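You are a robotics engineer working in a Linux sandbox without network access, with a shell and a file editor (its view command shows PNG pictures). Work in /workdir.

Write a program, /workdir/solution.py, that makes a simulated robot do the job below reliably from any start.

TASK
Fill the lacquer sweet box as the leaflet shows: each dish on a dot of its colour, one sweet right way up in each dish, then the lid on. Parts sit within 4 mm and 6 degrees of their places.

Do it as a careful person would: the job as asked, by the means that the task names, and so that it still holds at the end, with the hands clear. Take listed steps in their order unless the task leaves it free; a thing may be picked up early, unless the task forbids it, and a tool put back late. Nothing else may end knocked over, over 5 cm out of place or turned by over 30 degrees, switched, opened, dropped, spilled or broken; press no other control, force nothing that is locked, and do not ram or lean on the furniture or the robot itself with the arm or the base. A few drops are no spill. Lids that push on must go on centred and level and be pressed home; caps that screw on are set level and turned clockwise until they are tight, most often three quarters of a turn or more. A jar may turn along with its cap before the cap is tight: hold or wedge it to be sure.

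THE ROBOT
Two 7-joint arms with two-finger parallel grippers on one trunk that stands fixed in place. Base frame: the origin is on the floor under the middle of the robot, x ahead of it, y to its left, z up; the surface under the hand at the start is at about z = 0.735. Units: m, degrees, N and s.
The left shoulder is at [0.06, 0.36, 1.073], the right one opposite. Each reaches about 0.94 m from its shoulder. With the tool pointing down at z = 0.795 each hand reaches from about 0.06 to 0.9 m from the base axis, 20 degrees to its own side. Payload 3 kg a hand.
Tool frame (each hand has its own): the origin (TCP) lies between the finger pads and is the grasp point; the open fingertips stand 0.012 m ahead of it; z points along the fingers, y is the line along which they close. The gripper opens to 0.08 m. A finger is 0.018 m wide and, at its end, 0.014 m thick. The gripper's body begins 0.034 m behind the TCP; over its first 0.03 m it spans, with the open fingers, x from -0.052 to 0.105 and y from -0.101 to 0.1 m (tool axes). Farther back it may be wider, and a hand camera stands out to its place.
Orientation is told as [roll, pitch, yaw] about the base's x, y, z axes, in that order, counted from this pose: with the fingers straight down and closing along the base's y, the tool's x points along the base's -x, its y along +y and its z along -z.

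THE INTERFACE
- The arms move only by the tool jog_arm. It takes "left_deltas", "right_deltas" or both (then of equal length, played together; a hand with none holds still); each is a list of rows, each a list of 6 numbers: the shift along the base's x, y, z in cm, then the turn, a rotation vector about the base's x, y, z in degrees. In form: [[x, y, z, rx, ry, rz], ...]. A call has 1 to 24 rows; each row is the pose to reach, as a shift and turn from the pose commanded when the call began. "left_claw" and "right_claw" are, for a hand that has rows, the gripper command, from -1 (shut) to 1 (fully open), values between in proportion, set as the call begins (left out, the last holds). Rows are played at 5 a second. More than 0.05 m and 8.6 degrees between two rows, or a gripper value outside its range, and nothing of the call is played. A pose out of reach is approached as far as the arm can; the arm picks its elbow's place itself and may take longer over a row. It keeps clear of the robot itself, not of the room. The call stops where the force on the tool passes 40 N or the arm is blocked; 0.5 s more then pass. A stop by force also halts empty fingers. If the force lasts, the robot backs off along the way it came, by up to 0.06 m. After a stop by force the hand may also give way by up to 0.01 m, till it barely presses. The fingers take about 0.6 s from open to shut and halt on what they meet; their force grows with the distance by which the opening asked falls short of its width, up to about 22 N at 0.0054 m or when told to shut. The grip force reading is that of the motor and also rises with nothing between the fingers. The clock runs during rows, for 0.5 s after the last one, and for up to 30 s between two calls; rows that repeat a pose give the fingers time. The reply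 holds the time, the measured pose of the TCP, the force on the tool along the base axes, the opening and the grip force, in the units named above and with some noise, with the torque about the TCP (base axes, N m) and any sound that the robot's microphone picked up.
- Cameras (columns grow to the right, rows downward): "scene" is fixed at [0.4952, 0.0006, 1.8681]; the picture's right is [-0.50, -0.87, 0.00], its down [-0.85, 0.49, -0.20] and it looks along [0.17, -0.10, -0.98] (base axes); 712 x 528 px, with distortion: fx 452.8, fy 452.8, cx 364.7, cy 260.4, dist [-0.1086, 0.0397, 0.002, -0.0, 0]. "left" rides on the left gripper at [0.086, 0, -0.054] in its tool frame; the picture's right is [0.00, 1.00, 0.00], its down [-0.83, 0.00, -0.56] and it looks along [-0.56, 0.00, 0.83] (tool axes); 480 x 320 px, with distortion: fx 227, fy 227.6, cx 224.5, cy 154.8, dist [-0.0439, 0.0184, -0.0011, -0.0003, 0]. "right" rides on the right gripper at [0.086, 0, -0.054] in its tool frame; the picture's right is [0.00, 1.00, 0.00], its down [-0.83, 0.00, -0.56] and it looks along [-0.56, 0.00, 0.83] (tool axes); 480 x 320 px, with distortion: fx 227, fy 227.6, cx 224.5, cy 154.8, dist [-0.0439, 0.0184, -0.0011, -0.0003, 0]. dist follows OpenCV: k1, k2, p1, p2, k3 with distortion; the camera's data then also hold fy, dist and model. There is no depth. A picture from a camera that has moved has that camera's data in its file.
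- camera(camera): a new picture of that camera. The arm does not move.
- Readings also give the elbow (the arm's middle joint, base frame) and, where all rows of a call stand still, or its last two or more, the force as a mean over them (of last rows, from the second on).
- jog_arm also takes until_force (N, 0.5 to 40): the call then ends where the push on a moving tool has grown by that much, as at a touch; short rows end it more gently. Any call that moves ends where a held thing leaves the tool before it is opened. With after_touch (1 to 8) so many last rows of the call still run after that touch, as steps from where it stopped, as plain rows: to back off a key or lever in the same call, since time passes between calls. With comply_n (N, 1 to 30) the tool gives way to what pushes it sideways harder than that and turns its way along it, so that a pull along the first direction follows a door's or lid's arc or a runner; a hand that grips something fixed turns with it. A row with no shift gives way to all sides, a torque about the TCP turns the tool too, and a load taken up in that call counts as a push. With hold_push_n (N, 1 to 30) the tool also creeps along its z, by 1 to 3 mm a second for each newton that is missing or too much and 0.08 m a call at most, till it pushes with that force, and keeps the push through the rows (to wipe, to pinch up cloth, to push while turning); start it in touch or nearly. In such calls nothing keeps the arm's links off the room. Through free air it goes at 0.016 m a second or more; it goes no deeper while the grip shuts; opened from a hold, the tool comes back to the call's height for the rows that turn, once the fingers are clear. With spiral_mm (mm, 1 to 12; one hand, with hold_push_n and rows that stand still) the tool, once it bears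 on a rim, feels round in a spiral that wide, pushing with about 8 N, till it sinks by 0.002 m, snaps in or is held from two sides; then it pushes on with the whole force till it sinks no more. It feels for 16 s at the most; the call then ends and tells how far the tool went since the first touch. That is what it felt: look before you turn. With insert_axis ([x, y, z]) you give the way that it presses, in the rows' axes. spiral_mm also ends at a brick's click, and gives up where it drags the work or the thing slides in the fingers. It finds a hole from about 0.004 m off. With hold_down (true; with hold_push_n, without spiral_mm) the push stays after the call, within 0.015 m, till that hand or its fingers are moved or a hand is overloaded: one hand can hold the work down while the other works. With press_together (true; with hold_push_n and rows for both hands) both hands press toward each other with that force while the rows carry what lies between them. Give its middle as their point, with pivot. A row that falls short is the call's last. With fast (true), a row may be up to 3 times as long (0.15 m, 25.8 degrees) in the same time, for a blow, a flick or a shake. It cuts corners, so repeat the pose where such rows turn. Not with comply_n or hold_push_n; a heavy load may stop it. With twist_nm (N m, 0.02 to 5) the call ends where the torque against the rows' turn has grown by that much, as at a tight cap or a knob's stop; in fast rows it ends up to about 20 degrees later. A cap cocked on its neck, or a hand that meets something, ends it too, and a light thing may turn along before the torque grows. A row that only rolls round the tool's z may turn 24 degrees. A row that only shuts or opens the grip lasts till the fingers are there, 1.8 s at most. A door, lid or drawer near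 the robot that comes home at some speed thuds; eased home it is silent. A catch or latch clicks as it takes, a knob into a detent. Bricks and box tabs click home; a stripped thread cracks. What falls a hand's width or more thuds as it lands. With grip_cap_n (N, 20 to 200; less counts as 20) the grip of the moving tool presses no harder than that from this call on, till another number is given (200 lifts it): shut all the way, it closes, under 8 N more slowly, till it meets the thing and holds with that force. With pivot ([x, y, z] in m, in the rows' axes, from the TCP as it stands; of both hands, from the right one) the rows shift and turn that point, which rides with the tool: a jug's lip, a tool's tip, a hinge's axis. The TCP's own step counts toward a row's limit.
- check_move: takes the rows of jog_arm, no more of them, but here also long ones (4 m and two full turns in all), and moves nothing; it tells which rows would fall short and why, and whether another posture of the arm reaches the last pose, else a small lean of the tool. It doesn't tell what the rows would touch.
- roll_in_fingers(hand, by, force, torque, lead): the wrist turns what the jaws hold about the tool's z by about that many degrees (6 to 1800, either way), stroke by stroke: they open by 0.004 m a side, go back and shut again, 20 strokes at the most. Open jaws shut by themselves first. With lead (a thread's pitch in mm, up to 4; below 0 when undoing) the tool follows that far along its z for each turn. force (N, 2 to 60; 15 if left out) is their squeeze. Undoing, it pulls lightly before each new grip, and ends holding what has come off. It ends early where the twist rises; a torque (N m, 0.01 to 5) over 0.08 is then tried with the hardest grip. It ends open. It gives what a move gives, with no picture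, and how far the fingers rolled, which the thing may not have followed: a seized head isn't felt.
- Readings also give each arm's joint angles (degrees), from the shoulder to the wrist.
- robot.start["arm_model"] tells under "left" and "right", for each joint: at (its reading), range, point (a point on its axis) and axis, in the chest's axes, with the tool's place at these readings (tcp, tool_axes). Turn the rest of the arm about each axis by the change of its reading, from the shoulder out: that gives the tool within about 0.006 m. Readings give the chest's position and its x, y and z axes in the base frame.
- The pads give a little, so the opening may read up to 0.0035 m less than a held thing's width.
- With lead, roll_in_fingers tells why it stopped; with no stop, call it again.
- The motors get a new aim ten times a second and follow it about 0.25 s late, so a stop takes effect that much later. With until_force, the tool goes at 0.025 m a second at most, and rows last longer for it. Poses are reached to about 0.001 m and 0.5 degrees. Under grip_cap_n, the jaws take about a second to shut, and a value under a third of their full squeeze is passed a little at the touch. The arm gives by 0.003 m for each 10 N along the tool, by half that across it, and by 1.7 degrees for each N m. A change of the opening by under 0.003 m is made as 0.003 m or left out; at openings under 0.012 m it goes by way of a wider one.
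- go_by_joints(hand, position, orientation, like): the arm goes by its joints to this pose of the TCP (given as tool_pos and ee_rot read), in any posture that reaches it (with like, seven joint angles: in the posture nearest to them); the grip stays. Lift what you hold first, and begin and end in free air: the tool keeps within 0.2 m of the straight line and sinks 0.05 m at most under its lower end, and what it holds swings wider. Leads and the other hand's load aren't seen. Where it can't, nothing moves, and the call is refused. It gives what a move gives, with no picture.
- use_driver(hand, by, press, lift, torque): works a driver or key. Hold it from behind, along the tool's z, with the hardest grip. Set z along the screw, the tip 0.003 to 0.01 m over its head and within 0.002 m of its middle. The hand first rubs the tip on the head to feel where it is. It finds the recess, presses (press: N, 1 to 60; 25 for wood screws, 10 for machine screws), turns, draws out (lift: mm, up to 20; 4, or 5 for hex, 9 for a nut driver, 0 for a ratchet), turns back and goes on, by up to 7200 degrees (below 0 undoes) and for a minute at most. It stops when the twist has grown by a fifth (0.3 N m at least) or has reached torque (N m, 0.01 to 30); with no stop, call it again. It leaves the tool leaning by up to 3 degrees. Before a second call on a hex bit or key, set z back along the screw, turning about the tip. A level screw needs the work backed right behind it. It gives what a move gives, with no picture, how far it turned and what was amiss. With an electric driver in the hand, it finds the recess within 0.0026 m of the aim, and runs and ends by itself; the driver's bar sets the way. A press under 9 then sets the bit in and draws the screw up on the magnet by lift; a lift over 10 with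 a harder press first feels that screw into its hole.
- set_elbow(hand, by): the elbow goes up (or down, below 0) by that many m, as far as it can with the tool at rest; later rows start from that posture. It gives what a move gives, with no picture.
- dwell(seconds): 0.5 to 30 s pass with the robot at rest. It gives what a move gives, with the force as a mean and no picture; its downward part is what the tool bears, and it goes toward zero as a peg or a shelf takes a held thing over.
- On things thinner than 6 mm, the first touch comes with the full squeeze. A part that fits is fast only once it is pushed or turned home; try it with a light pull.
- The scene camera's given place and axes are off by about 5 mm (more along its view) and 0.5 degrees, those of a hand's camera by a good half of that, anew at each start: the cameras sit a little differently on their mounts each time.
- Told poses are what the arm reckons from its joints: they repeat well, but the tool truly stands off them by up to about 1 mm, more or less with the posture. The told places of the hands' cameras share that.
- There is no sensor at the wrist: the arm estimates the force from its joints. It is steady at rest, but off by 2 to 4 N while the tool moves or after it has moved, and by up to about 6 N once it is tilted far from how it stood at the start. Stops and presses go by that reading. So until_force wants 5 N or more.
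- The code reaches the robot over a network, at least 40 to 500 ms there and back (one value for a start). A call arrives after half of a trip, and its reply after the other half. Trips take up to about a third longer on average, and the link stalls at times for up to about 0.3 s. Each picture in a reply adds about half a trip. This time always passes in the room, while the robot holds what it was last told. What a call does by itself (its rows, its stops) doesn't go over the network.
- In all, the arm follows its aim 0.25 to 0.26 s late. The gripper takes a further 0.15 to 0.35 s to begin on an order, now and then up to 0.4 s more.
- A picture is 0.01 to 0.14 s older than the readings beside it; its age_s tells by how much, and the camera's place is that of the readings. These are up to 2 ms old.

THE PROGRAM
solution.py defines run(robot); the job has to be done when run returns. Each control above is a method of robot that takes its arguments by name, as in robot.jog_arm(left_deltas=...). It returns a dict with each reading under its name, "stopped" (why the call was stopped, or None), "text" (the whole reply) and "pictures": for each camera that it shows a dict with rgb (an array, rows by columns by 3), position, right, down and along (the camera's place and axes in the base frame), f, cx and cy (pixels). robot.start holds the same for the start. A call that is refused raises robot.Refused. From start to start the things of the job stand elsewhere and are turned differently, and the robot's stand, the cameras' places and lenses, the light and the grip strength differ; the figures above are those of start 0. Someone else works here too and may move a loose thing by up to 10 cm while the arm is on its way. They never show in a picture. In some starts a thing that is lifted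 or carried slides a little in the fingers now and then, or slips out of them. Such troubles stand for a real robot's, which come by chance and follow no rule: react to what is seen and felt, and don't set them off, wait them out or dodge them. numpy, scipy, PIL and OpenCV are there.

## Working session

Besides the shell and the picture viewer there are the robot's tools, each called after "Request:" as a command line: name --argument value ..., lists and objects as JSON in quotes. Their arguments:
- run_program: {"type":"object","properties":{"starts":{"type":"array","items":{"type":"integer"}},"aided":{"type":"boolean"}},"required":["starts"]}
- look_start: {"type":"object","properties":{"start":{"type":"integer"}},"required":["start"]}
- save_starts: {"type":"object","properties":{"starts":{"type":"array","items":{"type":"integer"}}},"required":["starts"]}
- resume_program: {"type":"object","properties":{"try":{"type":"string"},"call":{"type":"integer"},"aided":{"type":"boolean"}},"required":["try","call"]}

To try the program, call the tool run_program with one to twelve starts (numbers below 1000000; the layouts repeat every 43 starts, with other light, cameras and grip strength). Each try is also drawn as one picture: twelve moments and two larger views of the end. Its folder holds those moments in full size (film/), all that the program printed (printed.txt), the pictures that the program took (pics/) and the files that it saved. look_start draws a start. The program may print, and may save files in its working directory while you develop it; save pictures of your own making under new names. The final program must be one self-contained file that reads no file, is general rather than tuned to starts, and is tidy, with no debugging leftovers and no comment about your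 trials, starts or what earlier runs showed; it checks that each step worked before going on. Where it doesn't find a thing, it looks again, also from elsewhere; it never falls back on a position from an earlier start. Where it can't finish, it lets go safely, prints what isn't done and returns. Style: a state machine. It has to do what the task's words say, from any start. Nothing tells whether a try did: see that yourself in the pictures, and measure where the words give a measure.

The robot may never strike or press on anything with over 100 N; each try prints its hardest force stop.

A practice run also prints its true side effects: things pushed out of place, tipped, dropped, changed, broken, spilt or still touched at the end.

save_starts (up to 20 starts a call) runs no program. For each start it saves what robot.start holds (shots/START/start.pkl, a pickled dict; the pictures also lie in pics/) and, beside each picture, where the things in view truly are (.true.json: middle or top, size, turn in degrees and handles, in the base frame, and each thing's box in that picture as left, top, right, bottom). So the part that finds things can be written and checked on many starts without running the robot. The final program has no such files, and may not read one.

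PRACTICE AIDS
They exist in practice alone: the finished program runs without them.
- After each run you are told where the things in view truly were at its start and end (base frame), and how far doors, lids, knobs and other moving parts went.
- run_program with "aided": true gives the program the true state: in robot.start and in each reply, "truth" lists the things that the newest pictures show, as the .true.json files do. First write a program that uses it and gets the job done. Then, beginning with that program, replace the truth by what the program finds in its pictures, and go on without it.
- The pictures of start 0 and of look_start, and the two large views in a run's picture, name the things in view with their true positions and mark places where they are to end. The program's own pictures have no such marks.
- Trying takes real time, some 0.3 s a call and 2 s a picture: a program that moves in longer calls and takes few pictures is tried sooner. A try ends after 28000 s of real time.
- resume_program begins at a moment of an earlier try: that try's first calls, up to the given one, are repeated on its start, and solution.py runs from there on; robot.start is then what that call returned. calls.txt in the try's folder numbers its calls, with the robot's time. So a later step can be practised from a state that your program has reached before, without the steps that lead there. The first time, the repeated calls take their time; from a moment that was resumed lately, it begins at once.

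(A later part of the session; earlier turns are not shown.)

```bash
cd /workdir && wc -l src/*.py && cat src/p1.py
```

```text
  142 src/p1.py
  395 src/p2.py
  347 src/p3.py
  370 src/p4.py
 1254 total
"""Fill the lacquer sweet box: seven dishes, one sweet in each, then the lid.

Units are metres and degrees, in the base frame. The pose of a thing is that of
the middle of its top face; a fan dish's x axis points to its wide side.
"""
from dataclasses import dataclass, field, replace
from itertools import product

import cv2
import numpy as np
from scipy.spatial.transform import Rotation

# ---------------------------------------------------------------- the things

TABLE_Z = 0.735
BOARD_Z = 0.747
BOX_FLOOR_Z = 0.753
DISH_FLOOR = 0.003
DOT_RADIUS, DOT_RING, DOT_DEPTH = 0.0122, 0.0679, 0.0393
FAN_RING = 0.0655                   # from the box's middle to a seated fan dish's
BOARD_HALF = np.array([0.17, 0.45])

DISHES = ("yellow", "pink", "green")
SWEETS = ("mooncake", "pastry", "persimmon")
FILLING = {"pink": "mooncake", "green": "pastry", "yellow": "persimmon"}

HEIGHT = {"board": 0.012, "box": 0.046, "lid": 0.016, "yellow": 0.028, "pink": 0.028,
          "green": 0.028, "mooncake": 0.024, "pastry": 0.025, "persimmon": 0.021}
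RADIUS = {"mooncake": 0.021, "pastry": 0.0222, "persimmon": 0.022}
ROUNDING = {"mooncake": 0.003, "pastry": 0.0115, "persimmon": 0.009}
TAPER = {"box": 0.0, "lid": -0.0023, "yellow": 0.0018, "pink": 0.0018, "green": 0.0018}
SYMMETRY = {"board": 180, "box": 120, "lid": 60, "yellow": 60, "pink": 360, "green": 360}
UP = np.array([0.0, 0.0, 1.0])


def heading(angle):
    """Level unit vectors at these angles from the x axis."""
    a = np.radians(angle)
    return np.stack([np.cos(a), np.sin(a), np.zeros_like(a)], -1)


def about(axis, angle):
    return Rotation.from_euler(axis, angle, degrees=True).as_matrix()


def turned(vector):
    return Rotation.from_rotvec(vector).as_matrix()


def wrap(angle, period=360.0, middle=0.0):
    return (angle - middle + period / 2) % period - period / 2 + middle


def unit(v):
    return v / (np.linalg.norm(v, axis=-1, keepdims=True) + 1e-12)


def apart(a, b):
    """Level distance between two points."""
    return float(np.hypot(a[0] - b[0], a[1] - b[1]))


def at_height(point, z):
    return np.array([point[0], point[1], z])


class Polygon:
    """A convex outline, given by the direction and the distance of each side."""

    def __init__(self, angles, distances, wall=0.0):
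        self.angles = np.array(angles, float)
        self.normals = heading(self.angles)
        self.distances = np.array(distances, float)
        self.wall = wall

    def corners(self, inset=0.0, z=0.0):
        """Corner k is where side k begins."""
        n, d = self.normals[:, :2], self.distances - inset
        return np.array([[*np.linalg.solve([n[k - 1], n[k]], [d[k - 1], d[k]]), z]
                         for k in range(len(d))])

    def outside(self, points):
        """How far the points lie beyond the outline; negative within it."""
        return (points @ self.normals.T - self.distances).max(-1)


SIX = np.arange(6) * 60.0
FAN = Polygon([0, 120, 180, 240], [0.03215, 0.03155, 0.03215, 0.03155], 0.00265)
SHAPE = {"pink": FAN, "green": FAN,
         "yellow": Polygon(SIX, [0.0304] * 6, 0.0026),
         "box": Polygon(SIX, [0.10255] * 6, 0.0047),
         "lid": Polygon(SIX, [0.1072] * 6),
         "board": Polygon([0, 90, 180, 270], np.tile(BOARD_HALF, 2))}


@dataclass(eq=False)
class Thing:
    kind: str
    top: np.ndarray
    axes: np.ndarray = field(default_factory=lambda: np.eye(3))
    match: float = 0.0      # share of the outline in view that a picture confirmed
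    shown: float = 0.0      # share of the outline that was in view
    evidence: float = 0.0   # number of outline points confirmed

    @property
    def yaw(self):
        return float(np.degrees(np.arctan2(self.axes[1, 0], self.axes[0, 0])))

    @property
    def tilt(self):
        return float(np.degrees(np.arccos(min(1.0, self.axes[2, 2]))))

    @property
    def middle(self):
        return self.top - self.axes[:, 2] * HEIGHT[self.kind] / 2

    @property
    def foot(self):
        return self.top - self.axes[:, 2] * HEIGHT[self.kind]

    def to_base(self, points):
        return self.top + np.asarray(points) @ self.axes.T

    def to_own(self, points):
        return (np.asarray(points) - self.top) @ self.axes

    def outside(self, points):
        """Level distance of the points from the thing; negative over it."""
        points = np.asarray(points)
        if self.kind in SWEETS:
            return np.linalg.norm((points - self.middle)[..., :2], axis=-1) - RADIUS[self.kind]
        return SHAPE[self.kind].outside((points - self.top) @ about("z", self.yaw))

    def hull(self):
        """Points whose convex hull holds the thing."""
        ring = (RADIUS[self.kind] * heading(np.arange(0, 360, 30)) if self.kind in SWEETS
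                else SHAPE[self.kind].corners())
        return self.to_base(np.vstack([ring, ring - UP * HEIGHT[self.kind]]))


def standing(kind, point, yaw=0.0, support=BOARD_Z):
    return Thing(kind, at_height(point, support + HEIGHT[kind]), about("z", yaw))
```

```bash
cd /workdir && cat src/p2.py
```

```text
# ---------------------------------------------------------------- pictures

# A picture is split into three planes: tint (green against magenta, blind to
# wood, white and black), warmth (red against blue, blind to shade) and light.
TINT, WARMTH, LIGHT = np.eye(3)
ANY_CONTRAST = np.zeros(3)
COLOUR = {"yellow": TINT, "green": TINT, "pink": -TINT, "box": -TINT, "lid": -TINT}


class View:
    """A hand camera's picture with the pose of the tool that carried it."""

    def __init__(self, picture, tcp, tool, opening, mount):
        rgb = np.asarray(picture["rgb"], np.float32)
        red, green, blue = rgb[..., 0], rgb[..., 1], rgb[..., 2]
        total = red + green + blue
        self.planes = np.dstack([green - 0.55 * red - 0.45 * blue,
                                 200 * (red - blue) / (total + 30), total / 10])
        self.focus = np.array([picture["f"], picture.get("fy", picture["f"])])
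        self.centre = np.array([picture["cx"], picture["cy"]])
        self.distortion = picture.get("dist", [0.0] * 5)[:4]
        self.tcp, self.tool = tcp, tool
        self.set_mount(*mount)
        self.clear = np.ones(total.shape, np.float32)
        for side in (-1, 1):
            pad = product((-0.012, 0.012), (-0.003, 0.018), (-0.012, 0.016))
            shank = [*product((-0.012, 0.012), (-0.003, 0.018), (-0.006,)),
                     *product((-0.016, 0.016), (0.012, 0.055), (-0.045,))]
            for block in (list(pad), shank):
                self.hide(tcp + ((np.array(block) + [0, opening / 2, 0]) * [1, side, 1]) @ tool.T)

    def set_mount(self, place, axes):
        self.eye, self.axes = self.tcp + self.tool @ place, self.tool @ axes

    def project(self, points):
        q = (points - self.eye) @ self.axes
        xy = np.clip(q[..., :2] / np.maximum(q[..., 2:], 1e-3), -2.5, 2.5)
        x, y = xy[..., 0], xy[..., 1]
        k1, k2, p1, p2 = self.distortion
        r = x * x + y * y
        gain = 1 + k1 * r + k2 * r * r
        bent = np.stack([x * gain + 2 * p1 * x * y + p2 * (r + 2 * x * x),
                         y * gain + 2 * p2 * x * y + p1 * (r + 2 * y * y)], -1)
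        return bent * self.focus + self.centre

    def hide(self, points):
        """Leave out the part of the picture that lies behind these points' hull."""
        cv2.fillConvexPoly(self.clear, cv2.convexHull(self.project(points).astype(np.int32)), 0)

    def read(self, pixels):
        """The planes at a grid of pixels, and whether each pixel is in plain view."""
        u, v = np.moveaxis(pixels.astype(np.float32), -1, 0)
        return (cv2.remap(self.planes, u, v, cv2.INTER_LINEAR),
                cv2.remap(self.clear, u, v, cv2.INTER_LINEAR) > 0.99)

    def find_edges(self, points, along, outward, colour, reach):
        """Look across each outline point for the step in colour that belongs to it."""
        pixels = self.project(points)
        tangent = unit(self.project(points + 2e-4 * along) - pixels)
        normal = tangent[:, ::-1] * [1, -1]
        normal *= np.sign(((self.project(points + 2e-4 * outward) - pixels) * normal).sum(1))[:, None]
        offsets = np.arange(-reach - 2, reach + 2.1, 0.5)
        lines = pixels[:, None] + offsets[:, None] * normal[:, None]
        profile, clear = self.read(lines)
        for side in (-1, 1):
            profile += self.read(lines + side * tangent[:, None])[0]
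        steps = (profile[:, :-2] - profile[:, 2:]) / 3
        strength = np.where(colour.any(1)[:, None], (steps * colour[:, None]).sum(2),
                            np.linalg.norm(steps, axis=2))
        strength = cv2.GaussianBlur(strength, (7, 1), 1.0)
        offsets = offsets[1:-1]
        nearness = 1 - 0.3 * (offsets / (reach + 1)) ** 2
        best = np.argmax((strength * nearness)[:, 2:-2], 1) + 2
        before, peak, after = (strength[np.arange(len(best)), best + k] for k in (-1, 0, 1))
        shift = offsets[best] + 0.25 * (before - after) / np.minimum(before - 2 * peak + after, -1e-6)
        clear = clear.all(1)
        found = clear & (peak > 2.0) & (peak >= before) & (peak >= after)
        return pixels + shift[:, None] * normal, normal, found, clear


# An outline is an array of rows: point, direction along the edge, direction out
# of the coloured side, and the colour of that side.

def line(start, end, outward, colour, spacing):
    count = max(4, int(np.linalg.norm(end - start) / spacing))
    points = start + np.linspace(0.08, 0.92, count)[:, None] * (end - start)
    return np.hstack([points, np.tile([*unit(end - start), *outward, *colour], (count, 1))])


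def circle(middle, radius, colour, count=20):
    angles = np.arange(count) * 360 / count
    return np.hstack([middle + radius * heading(angles), heading(angles + 90), heading(angles),
                      np.tile(colour, (count, 1))])


def walls_outline(kind, eye):
    shape, colour, height = SHAPE[kind], COLOUR[kind], HEIGHT[kind]
    spacing = 0.002 if kind in DISHES else 0.004
    rim, inner = shape.corners(), shape.corners(shape.wall)
    foot = shape.corners(TAPER[kind], -height)
    slope = (shape.normals @ eye - shape.distances) / max(eye[2], 0.01)
    hidden = slope < TAPER[kind] / height + 0.02
    rows = []
    for k, normal in enumerate(shape.normals):
        j = (k + 1) % len(rim)
        if shape.wall:
            rows.append(line(inner[k], inner[j], -normal, colour, spacing))
        if hidden[k]:
            rows.append(line(rim[k], rim[j], normal, colour, spacing))
        elif slope[k] > 0.3 and kind != "box":
            rows.append(line(foot[k], foot[j], normal, colour, spacing))
            for corner, other, neighbour in ((k, j, k - 1), (j, k, j)):
                if hidden[neighbour]:
                    rows.append(line(foot[corner], rim[corner], unit(rim[corner] - rim[other]),
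                                     colour, spacing))
    return rows


def across(sight, count):
    """A ring of unit vectors square to a line of sight."""
    toward = unit(sight)
    first = unit(np.cross(toward, [1.0, 0.01, 0.0]))
    return heading(np.arange(count) * 360 / count) @ [first, np.cross(toward, first), toward]


def sweet_outline(kind, eye):
    radius, rounding, half = RADIUS[kind], ROUNDING[kind], HEIGHT[kind] / 2
    sight = eye + half * UP
    toward, round_about = unit(sight), across(sight, 48)
    outward = unit(round_about + toward * radius / np.linalg.norm(sight))
    points = ((radius - rounding) * unit(outward * [1, 1, 0]) + rounding * outward
              + ((half - rounding) * np.sign(outward[:, 2:]) - half) * UP)
    colour = ANY_CONTRAST if kind == "pastry" else WARMTH - 0.5 * TINT
    rows = [np.hstack([points, np.cross(toward, round_about), outward, np.tile(colour, (48, 1))])]
    if kind == "pastry":
        rows.append(circle(np.zeros(3), 0.005, -TINT, 32))
    return rows


def outline(kind, eye, dots=()):
    """The edges that a thing shows to an eye, in the thing's own frame."""
    if kind in SWEETS:
        return np.vstack(sweet_outline(kind, eye))
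    if kind == "board":
        corners = SHAPE[kind].corners()
        return np.vstack([line(corners[k], corners[(k + 1) % 4], normal, WARMTH, 0.01)
                          for k, normal in enumerate(SHAPE[kind].normals)])
    rows = walls_outline(kind, eye)
    if kind == "lid":
        rows += [circle(np.zeros(3), 0.0968, TINT, 72), circle(np.zeros(3), 0.0948, -TINT, 72)]
        rows += [circle(0.062 * heading(angle), 0.0043, TINT, 10) for angle in SIX]
    for colour, place in dots:
        rows.append(circle(place - DOT_DEPTH * UP, DOT_RADIUS, COLOUR[colour]))
    return np.vstack(rows)


# How far a fit may move a pose: x, y, z, and the turns about them in radians.
LEVEL = np.array([0.05, 0.05, 0.0, 0.0, 0.0, 0.5])
LOOSE = np.array([0.05, 0.05, 0.01, 0.15, 0.15, 0.5])
UPRIGHT = np.array([0.05, 0.05, 0.005, 0.0, 0.0, 0.5])
ROUND = np.array([0.05, 0.05, 0.0003, 0.0, 0.0, 0.0])
GRIPPED = np.array([0.005, 0.005, 0.005, 0.03, 0.03, 0.1])
MOUNT = np.array([0.005, 0.005, 0.005, 0.01, 0.01, 0.01])
BLUR = 0.3      # pixels by which blur may widen all coloured areas


def fit(thing, views, slack=LEVEL, reaches=(6, 4, 2, 2), dots=(), mount=None):
    """Fit a thing's outline to pictures. With a mount, fit that too and return both."""
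    slack = np.r_[slack, np.zeros(6) if mount is None else MOUNT, BLUR]
    free = np.flatnonzero(slack)

    def posed(x):
        new_mount = mount and (mount[0] + x[6:9], turned(x[9:12]) @ mount[1])
        for view in views if mount else ():
            view.set_mount(*new_mount)
        return Thing(thing.kind, thing.top + x[:3], turned(x[3:6]) @ thing.axes), new_mount

    def misses(x):
        guess = posed(x)[0]
        return np.concatenate([((view.project(guess.to_base(points)) - edge) * normal).sum(1)
                               for view, points, edge, normal in pairs]) + x[12]

    x = np.zeros(13)
    for reach in reaches:
        guess, pairs, in_view, total = posed(x)[0], [], 0, 0
        for view in views:
            rows = outline(thing.kind, guess.to_own(view.eye), dots)
            edge, normal, found, clear = view.find_edges(
                guess.to_base(rows[:, :3]), rows[:, 3:6] @ guess.axes.T,
                rows[:, 6:9] @ guess.axes.T, rows[:, 9:], reach)
            pairs.append((view, rows[found, :3], edge[found], normal[found]))
            in_view, total = in_view + clear.sum(), total + len(rows)
        for _ in range(4):
            miss = misses(x)
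            slopes = np.stack([(misses(x + 1e-6 * np.eye(13)[k]) - miss) / 1e-6 for k in free], 1)
            weighted = slopes.T / (1 + (miss / max(0.5, reach / 3)) ** 2)
            prior = slack[free] ** -2.0
            x[free] -= np.linalg.solve(weighted @ slopes + np.diag(prior), weighted @ miss + prior * x[free])
    miss = misses(x)
    result, new_mount = posed(x)
    result.match = float((np.abs(miss) < (1.6 if thing.kind in SWEETS else 1.0)).sum() / max(in_view, 1))
    result.shown = in_view / total
    result.evidence = result.match * in_view
    return (result, new_mount) if mount else result


# ---------------------------------------------------------------- finding things

class Plan:
    """Pictures laid onto a level plane, as a map of square cells."""

    def __init__(self, views, middle, half, z, cell):
        self.cell = cell
        x, y = (middle[k] + np.arange(-half[k], half[k], cell) for k in (0, 1))
        self.points = np.stack([*np.meshgrid(x, y, indexing="ij"), np.full((len(x), len(y)), z)], -1)
        self.planes = np.zeros(self.points.shape, np.float32)
        self.clear = np.zeros(self.points.shape[:2], bool)
        for view in views:
            planes, clear = view.read(view.project(self.points))
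            self.planes[clear] = planes[clear]
            self.clear |= clear
        self.tint, self.warmth, self.light = np.moveaxis(self.planes, -1, 0)

    def stencil(self, half):
        """Offsets of the cells of a square stencil from its middle."""
        steps = np.arange(-int(half / self.cell), int(half / self.cell) + 1) * self.cell
        return np.stack([*np.meshgrid(steps, steps, indexing="ij"), np.zeros((len(steps),) * 2)], -1)

    def contrast(self, values, plus, minus):
        """Mean of the values under one mask less their mean under another, at each cell."""
        kernel = (plus / plus.sum() - minus / minus.sum()).astype(np.float32)
        return cv2.filter2D((values * self.clear).astype(np.float32), -1, kernel,
                            borderType=cv2.BORDER_CONSTANT)

    def peaks(self, score, least, spacing, most):
        score = score.copy()
        for _ in range(most):
            cell = np.unravel_index(np.argmax(score), score.shape)
            if score[cell] < least:
                return
            yield cell
            score[np.linalg.norm(self.points - self.points[cell], axis=-1) < spacing] = -np.inf

    def match_shape(self, kind, values, plus, minus, yaws, least, most):
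        """Poses where the values are high in one band round the outline and low in another."""
        shape = SHAPE[kind]
        size = np.linalg.norm(shape.corners(), axis=1).max()
        offsets = self.stencil(size + max(minus[1], 0) + self.cell)
        scores = []
        for yaw in yaws:
            beyond = shape.outside(offsets @ about("z", yaw))
            scores.append(self.contrast(values, *((beyond >= low) & (beyond <= high)
                                                  for low, high in (plus, minus))))
        scores = np.array(scores)
        return [Thing(kind, self.points[cell], about("z", yaws[scores[:, cell[0], cell[1]].argmax()]))
                for cell in self.peaks(scores.max(0), least, 0.7 * size, most)]


# Colour and place of the box's dots; the box's x axis points to a green one.
DOTS = [("yellow", np.zeros(3))] + [(("green", "pink")[k % 2], DOT_RING * heading(SIX[k])) for k in range(6)]


def confirmed(things, least):
    """The things that their pictures bear out, best first, one to a place."""
    kept = []
    for thing in sorted(things, key=lambda t: -t.evidence):
        if (thing.match > least and thing.shown > 0.45
                and all(other.outside(thing.middle) > 0.008 for other in kept)):
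            kept.append(thing)
    return kept


def search_plan(view, z, cell):
    """A plan of the part of a level plane that a picture shows best."""
    ahead = view.axes[:, 2] * (z - view.eye[2]) / min(view.axes[2, 2], -0.3)
    half = np.clip(1.1 * np.linalg.norm(ahead), 0.18, 0.45)
    return Plan([view], view.eye + ahead, (half, half), z, cell)


def find_box(view, dots, near_yaw=None):
    """The box by its red rim; its dots, or else its former yaw, tell which way round it is."""
    plan = search_plan(view, BOARD_Z + HEIGHT["box"], 0.003)
    guesses = plan.match_shape("box", np.clip(-plan.tint / 30, 0, 1), (-0.005, 0.0), (-0.02, -0.01),
                               np.arange(-30, 30, 4.0), 0.2, 2)
    fits = []
    for guess in guesses:
        rim = fit(guess, [view], reaches=(8, 5, 3))
        yaws = (rim.yaw, rim.yaw + 60) if near_yaw is None else (wrap(rim.yaw, 60, near_yaw),)
        fits += [fit(standing("box", rim.top, yaw), [view], dots=dots) for yaw in yaws]
    return confirmed(fits, 0.35)[:1]


def find_lid(view, support=BOARD_Z):
    plan = search_plan(view, support + HEIGHT["lid"], 0.004)
    guesses = plan.match_shape("lid", np.clip(-plan.tint / 25, 0, 1), (-0.04, 0.0), (0.008, 0.02),
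                               np.arange(-30, 30, 5.0), 0.35, 2)
    return confirmed([fit(guess, [view], reaches=(12, 8, 4, 2, 2)) for guess in guesses], 0.38)[:1]


def find_board(views, near):
    plan = Plan(views, near, (0.45, 0.75), BOARD_Z, 0.01)
    guess = plan.match_shape("board", np.clip(plan.warmth / 20, 0, 1), (-0.03, 0.0), (0.005, 0.03),
                             np.arange(-30, 31, 2.0), -np.inf, 1)[0]
    return fit(guess, views, reaches=(14, 8, 4, 3))


def find_dishes(view, kinds=DISHES, slack=LEVEL, support=BOARD_Z):
    plan = search_plan(view, support + HEIGHT["pink"], 0.002)
    guesses = []
    for kind in kinds:
        values = np.clip(plan.planes @ COLOUR[kind] / 16, -0.3, 1)
        guesses += plan.match_shape(kind, values, (-0.003, 0.0), (-0.011, -0.006),
                                    np.arange(0, SYMMETRY[kind], 6.0), 0.15, 6)
    fits = [fit(guess, [view], slack) for guess in guesses]
    return confirmed([dish for dish in fits if dish.shown > 0.65], 0.55)


def sweet_kind(middle, view):
    """Tell by its colours which sweet, if any, lies at this place."""
    points = middle + np.sqrt(np.linspace(0.01, 1, 16))[:, None, None] * 0.016 * across(view.eye - middle, 32)
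    planes, clear = view.read(view.project(points))
    if clear.mean() < 0.8:
        return None
    tint, warmth, light = planes[clear].T
    hue = tint / (light + 3)
    if 6 < np.median(warmth) < 36 and -0.1 < np.median(hue) < 0.35 and np.percentile(hue, 2) < -0.3:
        return "pastry"
    if np.median(warmth) > 42 and -0.8 < np.median(hue) < -0.1:
        calyx = (np.percentile(hue, 95) - np.median(hue)
                 - np.percentile(warmth, 5) / np.percentile(warmth, 70))
        return "persimmon" if calyx > -0.62 else "mooncake"
    return None


def resting_poses(kind, point, board):
    """How a sweet may lie near a point: on the board, aslant on its edge, or on the table."""
    shape = SHAPE["board"]
    beyond = shape.normals @ board.to_own(point) - shape.distances
    overhang, outward = beyond.max(), board.axes @ shape.normals[beyond.argmax()]
    poses = []
    if overhang < 0.012:
        poses.append(standing(kind, point))
    if -0.004 < overhang < 0.03:
        axes = turned(np.cross(UP, outward) * np.arctan2(0.007, np.clip(overhang, 0.009, 0.019)))
        middle = at_height(point, TABLE_Z + 0.007 + HEIGHT[kind] / 2)
        poses.append(Thing(kind, middle + axes[:, 2] * HEIGHT[kind] / 2, axes))
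    if overhang > 0.012:
        poses.append(standing(kind, point, support=TABLE_Z))
    return poses


def fit_sweet(kind, point, view, board, slack=ROUND):
    """The sweet that shows at a point: by its red dot if a pastry, else by its middle."""
    fits = []
    for pose in resting_poses(kind, point, board):
        mark = pose.top if kind == "pastry" else pose.middle
        pose.top += view.eye + (point - view.eye) * (mark[2] - view.eye[2]) / (point[2] - view.eye[2]) - mark
        fits.append(fit(pose, [view], slack, (10, 6, 3, 2)))

    def merit(sweet):
        overhang = board.outside(sweet.middle)
        low, high = ((0.003, 0.022) if sweet.tilt > 5 else
                     (-1.0, 0.003) if sweet.top[2] - HEIGHT[kind] > TABLE_Z + 0.006 else (0.017, 1.0))
        return sweet.match - 50 * max(low - overhang, overhang - high, 0.0)

    return max(fits, key=merit)


def find_sweets(view, board, slack=ROUND):
    plan = search_plan(view, BOARD_Z + 0.012, 0.002)
    radius = np.linalg.norm(plan.stencil(0.038), axis=-1)
    hue = plan.tint / (plan.light + 3)
    orange = np.clip((plan.warmth - 12 * hue - 42) / 12, 0, 1) * (hue > -0.9) * (hue < 0.1)
    score = plan.contrast(orange, radius < 0.02, (radius > 0.03) & (radius < 0.038))
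    marks = [("persimmon", plan.points[cell]) for cell in plan.peaks(score, 0.25, 0.035, 12)]
    plan = search_plan(view, BOARD_Z + HEIGHT["pastry"], 0.0015)
    radius = np.linalg.norm(plan.stencil(0.015), axis=-1)
    ring = (radius > 0.009) & (radius < 0.015)
    red = np.clip(-plan.tint / (plan.light + 3), 0, 1)
    score = plan.contrast(red, radius < 0.004, ring)
    score -= 4 * cv2.filter2D(red, -1, ring.astype(np.float32) / ring.sum())
    marks += [("pastry", plan.points[cell]) for cell in plan.peaks(score, 0.3, 0.035, 8)]
    found = []
    for guess, point in marks:
        if apart(point, view.eye) > 1.25 * (view.eye[2] - point[2]):
            continue
        sweet = fit_sweet(guess, point, view, board, slack)
        kind = sweet_kind(sweet.middle, view)
        if kind == "mooncake" and guess == "persimmon":
            found.append(fit_sweet(kind, sweet.middle, view, board, slack))
        elif kind == guess:
            found.append(sweet)
    return confirmed(found, 0.45)
```

```bash
cd /workdir && cat src/p3.py
```

```text
# ---------------------------------------------------------------- the arms

DOWNWARD = np.diag([-1.0, 1.0, -1.0])       # the tool's axes at no roll, pitch or yaw
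TIP = 0.012                                 # from the TCP to the fingertips
TRAVEL_Z = 0.845
WRIST_BACK, WRIST_SIDE, ARM_LENGTH = 0.207, 0.088, 0.7145
WRIST_PLAY = 158.0                          # yaw to either side of the wrist's middle


@dataclass
class Pose:
    """A pose of the tool. The yaw is not wrapped, as the wrist cannot turn round and round.

    Pitch leans the fingers away from the camera, roll leans them along the line of closing.
    """
    point: np.ndarray
    yaw: float = 0.0
    pitch: float = 0.0
    roll: float = 0.0

    @property
    def angles(self):
        return np.array([self.yaw, self.pitch, self.roll])

    @property
    def axes(self):
        return Rotation.from_euler("ZYX", self.angles * [1, -1, 1], degrees=True).as_matrix() @ DOWNWARD

    def at(self, z):
        return replace(self, point=at_height(self.point, z))

    def shifted(self, shift):
        return replace(self, point=self.point + shift)


def pose_of(point, axes, near_yaw):
    yaw, pitch, roll = Rotation.from_matrix(axes @ DOWNWARD).as_euler("ZYX", degrees=True)
    return Pose(np.array(point, float), wrap(yaw, 360, near_yaw), -pitch, roll)


class Arm:
    def __init__(self, robot, name, readings):
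        self.robot, self.name, self.readings = robot, name, readings
        self.side = 1 if name == "left" else -1
        start = robot.start
        self.shoulder = (np.array(start["chest position"])
                         + np.array(start["arm_model"][name]["point"][1]) @ np.array(start["chest axes"]))
        picture, pose = start["pictures"][name], self.pose
        camera = Rotation.from_matrix(np.array([picture[k] for k in ("right", "down", "along")]).T)
        self.mount = ((np.array(picture["position"]) - pose.point) @ pose.axes,
                      pose.axes.T @ camera.as_matrix())
        self.calibrated = False

    def reading(self, name):
        return self.readings[f"{self.name}_{name}"]

    @property
    def pose(self):
        point = self.reading("tool_pos")
        axes = Rotation.from_euler("xyz", self.reading("ee_rot"), degrees=True).as_matrix() @ DOWNWARD
        return pose_of(point, axes, self.middle_yaw(point))

    def middle_yaw(self, point):
        """The tool's yaw with the last joint in the middle of its range."""
        x, y = np.asarray(point)[:2] - self.shoulder[:2]
        return np.degrees(np.arctan2(y, x)) - 45 * self.side

    def reaches(self, pose):
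        along = pose.axes[:, 2]
        wrist = pose.point - WRIST_BACK * along - self.shoulder
        length = np.hypot(np.linalg.norm(np.cross(wrist, along)) - WRIST_SIDE, wrist @ along)
        return length < ARM_LENGTH and abs(pose.yaw - self.middle_yaw(pose.point)) < WRIST_PLAY

    def within_reach(self, pose):
        """The pose, drawn toward the shoulder as far as it takes to reach it."""
        inward = 0.005 * unit((self.shoulder - pose.point) * [1, 1, 0])
        for _ in range(80):
            if self.reaches(pose):
                break
            pose = pose.shifted(inward)
        return pose

    def jog(self, rows, opening=None, **options):
        options[f"{self.name}_deltas"] = [[float(v) for v in row] for row in rows]
        if opening is not None:
            options[f"{self.name}_claw"] = float(np.clip(opening / 0.04 - 1, -1, 1))
        reply = self.robot.jog_arm(**options)
        self.readings.update(reply)
        return reply["stopped"]

    def move(self, goal, opening=None, step=0.04, touch=None):
        """Go straight to a pose. True if it got there, False if something stopped it."""
        options = {} if touch is None else {"until_force": touch}
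        while True:
            now = self.pose
            shift, turn = goal.point - now.point, goal.angles - now.angles
            count = int(max(np.linalg.norm(shift) / step, np.abs(turn).sum() / 8)) + 1
            rows = []
            for share in np.arange(1, min(count, 20) + 1) / count:
                axes = Pose(None, *(now.angles + share * turn)).axes
                rows.append([*(100 * share * shift),
                             *Rotation.from_matrix(axes @ now.axes.T).as_rotvec(degrees=True)])
            if self.jog(rows + rows[-1:] * (count <= 20), opening, **options):
                return False
            if count <= 20:
                return True

    def rise(self, z, opening=None):
        return self.pose.point[2] > z - 0.003 or self.move(self.pose.at(z), opening, step=0.02)

    def travel(self, goal, opening=None):
        """Go to a pose over the top of everything on the board."""
        if not self.rise(TRAVEL_Z):
            return False
        if goal.point[2] < TRAVEL_Z - 0.02 and not self.move(goal.at(TRAVEL_Z), opening):
            return False
        return self.move(goal, opening)

    def grip(self, opening):
        self.jog([[0.0] * 6] * 4, opening)

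    def park(self):
        self.travel(Pose(self.shoulder + [0.34, 0.13 * self.side, -0.09]))

    def view(self, picture):
        pose = self.pose
        return View(picture, pose.point, pose.axes, self.reading("opening"), self.mount)

    def look(self):
        return self.view(self.robot.camera(camera=self.name)["pictures"][self.name])


# ---------------------------------------------------------------- planning

@dataclass
class Grip:
    """A way to hold a thing."""
    name: str
    offset: np.ndarray      # of the TCP from the thing's top, in its frame
    yaws: tuple             # of the tool against the thing
    approach: float         # opening before and after
    closed: float           # opening asked for
    holds: tuple            # openings that show the thing is held
    leans: list


def leans(pitches, rolls):
    pairs = product({0, *pitches, *(-p for p in pitches)}, {0, *rolls, *(-r for r in rolls)})
    return sorted(pairs, key=lambda pair: lean_cost(*pair))


def lean_cost(pitch, roll):
    return abs(pitch) + 2.5 * abs(roll)


def spreading(kind):
    """Both fingers inside the dish, spread against two parallel walls."""
    yaws = tuple(SIX + 30) if kind == "yellow" else (90.0, 270.0)
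    return Grip("spread", -0.001 * UP, yaws, 0.012, 0.05, (0.024, 0.038), leans((5, 10, 14), (3, 6, 8, 10)))


def pinches(kind):
    """One wall of the dish between the fingers; this allows a long lean."""
    shape = SHAPE[kind]
    corners = shape.corners(shape.wall / 2, -0.005)
    return [Grip("pinch", (corners[k] + corners[(k + 1) % len(corners)]) / 2, (angle + 90, angle + 270),
                 0.024, 0.0, (0.0008, 0.007), leans((8, 15, 20, 25, 30), (4,)))
            for k, angle in enumerate(shape.angles)]


RELEASE_OPENING = 0.05
SOFT_OPENING = {"mooncake": 0.0395, "pastry": 0.036, "persimmon": 0.0395}
TIPS_OVER_FOOT = {"mooncake": 0.012, "pastry": 0.009, "persimmon": 0.008}


def around(sweet, board):
    """A light grip round a sweet; one that lies aslant is taken along the line that it tilts about."""
    z, yaws = sweet.foot[2] + TIPS_OVER_FOOT[sweet.kind] + TIP, tuple(np.arange(0, 360, 15.0))
    if is_aslant(sweet, board):
        z = max(BOARD_Z + 0.002 + TIP, sweet.middle[2] + 0.007)
        beyond = SHAPE["board"].normals @ board.to_own(sweet.middle) - SHAPE["board"].distances
        outward = board.yaw + SHAPE["board"].angles[beyond.argmax()]
        yaws = (outward, outward + 180)
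    return Grip("around", at_height(sweet.middle, z) - sweet.top, yaws, 0.062, SOFT_OPENING[sweet.kind],
                (0.0, 0.05), leans((5, 10, 15, 20), (4, 8)))


def is_aslant(sweet, board):
    return sweet.tilt > 8 or 0.001 < board.outside(sweet.middle) < 0.017


KNOB = Grip("knob", 0.014 * UP, tuple(np.arange(0, 360, 30.0)), 0.055, 0.0, (0.02, 0.032), leans((5, 10), ()))
KNOB_RADIUS, KNOB_HEIGHT = 0.014, 0.027

BODY = np.array([*product(np.linspace(-0.052, 0.105, 17), np.linspace(-0.1, 0.1, 21), (-0.034,)),
                 *product((-0.06, 0.12), np.linspace(-0.1, 0.1, 5), (-0.07, -0.12))])
FINGER = np.array([*product((-0.009, 0.0, 0.009), (0.0, 0.007, 0.014), (TIP, -0.004)),
                   *product((-0.01, 0.0, 0.01), (0.02, 0.028), (-0.02,))])


def finger_points(opening):
    return np.vstack([(FINGER + [0, opening / 2, 0]) * [1, side, 1] for side in (-1, 1)])


def yaw_of(thing):
    return 0.0 if thing.kind in SWEETS else thing.yaw


def grasp_pose(arm, thing, grip, yaw, pitch, roll):
    """The pose that takes this grip, with the tool at this yaw against the thing."""
    point = thing.top + about("z", yaw_of(thing)) @ grip.offset
    return Pose(point, wrap(yaw_of(thing) + yaw, 360, arm.middle_yaw(point)), pitch, roll)


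class Room:
    """What a hand has to keep clear of."""

    def __init__(self, board, things):
        self.board, self.things = board, things

    def clearance(self, pose, opening, but=()):
        """The least distance between the hand and any thing, counted up to 15 mm."""
        points = pose.point + np.vstack([BODY, finger_points(opening)]) @ pose.axes.T
        z = points[:, 2]
        gaps = [0.015, z.min() - TABLE_Z, np.maximum(self.board.outside(points), z - BOARD_Z).min()]
        behind = self.board.to_own(points)[:, 0] - BOARD_HALF[0]
        # the leaflet leans back from behind the board
        gaps.append(np.maximum(0.023 - behind, np.minimum(z - 0.79, (z - TABLE_Z) / 2 + 0.02 - behind)).min())
        for thing in self.things:
            if any(thing is other for other in but) or apart(thing.top, pose.point) > 0.3:
                continue
            beyond = thing.outside(points)
            if thing.kind == "box":
                beyond = np.abs(beyond + 0.0025) - 0.004
            if thing.kind == "lid":
                knob = np.linalg.norm((points - thing.top)[:, :2], axis=1) - KNOB_RADIUS
                gaps.append(np.maximum(knob, z - thing.top[2] - KNOB_HEIGHT).min())
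            gaps.append(np.maximum(beyond, z - thing.hull()[:, 2].max()).min())
        return min(gaps)

    def is_free(self, thing, but):
        """Whether a thing could stand there, wholly on the board and apart from the rest."""
        rim = thing.hull()
        rim = np.vstack([rim, (rim + np.roll(rim, 1, 0)) / 2, thing.top])
        return self.board.outside(rim).max() < -0.008 and all(
            other.outside(rim).min() > 0.015 and thing.outside(other.hull()).min() > 0.015
            for other in self.things if other is not but and apart(other.top, thing.top) < 0.3)


@dataclass
class Carry:
    """One thing taken from where it is to a goal."""
    arm: Arm
    thing: Thing
    grip: Grip
    yaw: float          # of the tool against the thing, as it is taken
    place: Pose         # of the tool at the goal
    goal: Thing
    slot: int           # of the box; None for a place on the board
    cost: float

    @property
    def pick(self):
        return grasp_pose(self.arm, self.thing, self.grip, self.yaw, self.place.pitch, self.place.roll)


def pose_cost(arm, room, pose, opening, but):
    """How awkward a pose is; None if it cannot be taken."""
    if not arm.reaches(pose):
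        return None
    gap = room.clearance(pose, opening, but)
    if gap < 0.0009:
        return None
    return 1500 * max(0.0, 0.008 - gap) + (abs(pose.yaw - arm.middle_yaw(pose.point)) / 80) ** 2


def over_rim(pose):
    """The pose, at the height where the fingertips just clear a seated dish: they don't fit into it."""
    lowest = (finger_points(RELEASE_OPENING) @ pose.axes.T)[:, 2].min()
    return pose.at(BOX_FLOOR_Z + HEIGHT["pink"] + 0.0015 - lowest)


def plan_carry(arm, room, thing, grip, goal, slot=None):
    """The least awkward way to take a thing to a goal so that it arrives level, or None."""
    best = None
    for pitch, roll in grip.leans:
        lean = lean_cost(pitch, roll)
        if best and lean > best.cost:
            break
        picks = [(pose_cost(arm, room, grasp_pose(arm, thing, grip, yaw, pitch, roll), grip.approach, [thing]), yaw)
                 for yaw in grip.yaws]
        picks = [pick for pick in picks if pick[0] is not None]
        if thing.kind in SWEETS:
            options = product(sorted(picks)[:1], np.arange(0, 360, 15.0))
        else:
            repeats = np.arange(0, 360, SYMMETRY[thing.kind])
            options = [(pick, pick[1] + repeat) for pick in picks for repeat in repeats]
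        for (pick_cost, yaw), goal_yaw in options:
            place = grasp_pose(arm, goal, grip, goal_yaw, pitch, roll)
            if thing.kind in SWEETS and slot is not None:
                place = over_rim(place)
            place_cost = pose_cost(arm, room, place, min(grip.approach, RELEASE_OPENING), [thing])
            if place_cost is None:
                continue
            pick_yaw = grasp_pose(arm, thing, grip, yaw, pitch, roll).yaw
            cost = lean + pick_cost + place_cost + abs(place.yaw - pick_yaw) / 120
            if best is None or cost < best.cost:
                best = Carry(arm, thing, grip, yaw, place, goal, slot, cost)
    return best


def plan_relay(arms, room, thing, usable):
    """Move a thing to a free place on the board from where it is usable, or None."""
    board, right = room.board, arms[0]
    spots = board.to_base([(x, y, 0.0) for x in np.arange(-0.12, 0.06, 0.03) for y in np.arange(-0.39, 0.4, 0.03)])
    spots = [spot for spot in spots if right.reaches(Pose(spot + 0.03 * unit(spot - right.shoulder)))]
    spots.sort(key=lambda spot: apart(spot, thing.top))
    grips = [around(thing, board)] if thing.kind in SWEETS else pinches(thing.kind)
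    turns = (0,) if thing.kind in SWEETS else (0, 40, -40, 80, -80, 120, -120, 180)
    options = []
    for spot in spots:
        for turn in turns:
            level = standing(thing.kind, spot, yaw_of(thing) + turn)
            if not (room.is_free(level, thing) and usable(level)):
                continue
            goal = level
            if thing.kind in SWEETS and is_aslant(thing, board):
                goal = replace(thing, top=at_height(spot, thing.top[2] + BOARD_Z - TABLE_Z))
            for arm, grip in product(arms, grips):
                carry = plan_carry(arm, room, thing, grip, goal)
                if carry:
                    options.append(replace(carry, cost=carry.cost + 6 * (arm is not right)))
            if options:
                return min(options, key=lambda carry: carry.cost)
    return None


def aim(pose, held, goal):
    """The tool pose that brings a held thing from where it hangs to its goal."""
    if held.kind in SWEETS:
        return pose.shifted((goal.middle - held.middle) * [1, 1, 0])
    turn = about("z", wrap(goal.yaw - held.yaw, SYMMETRY[held.kind]))
    if held.tilt > 1.5:
        turn = turn @ turned(np.cross(held.axes[:, 2], UP))
    return pose_of(goal.foot + turn @ (pose.point - held.foot), turn @ pose.axes, pose.yaw)
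```

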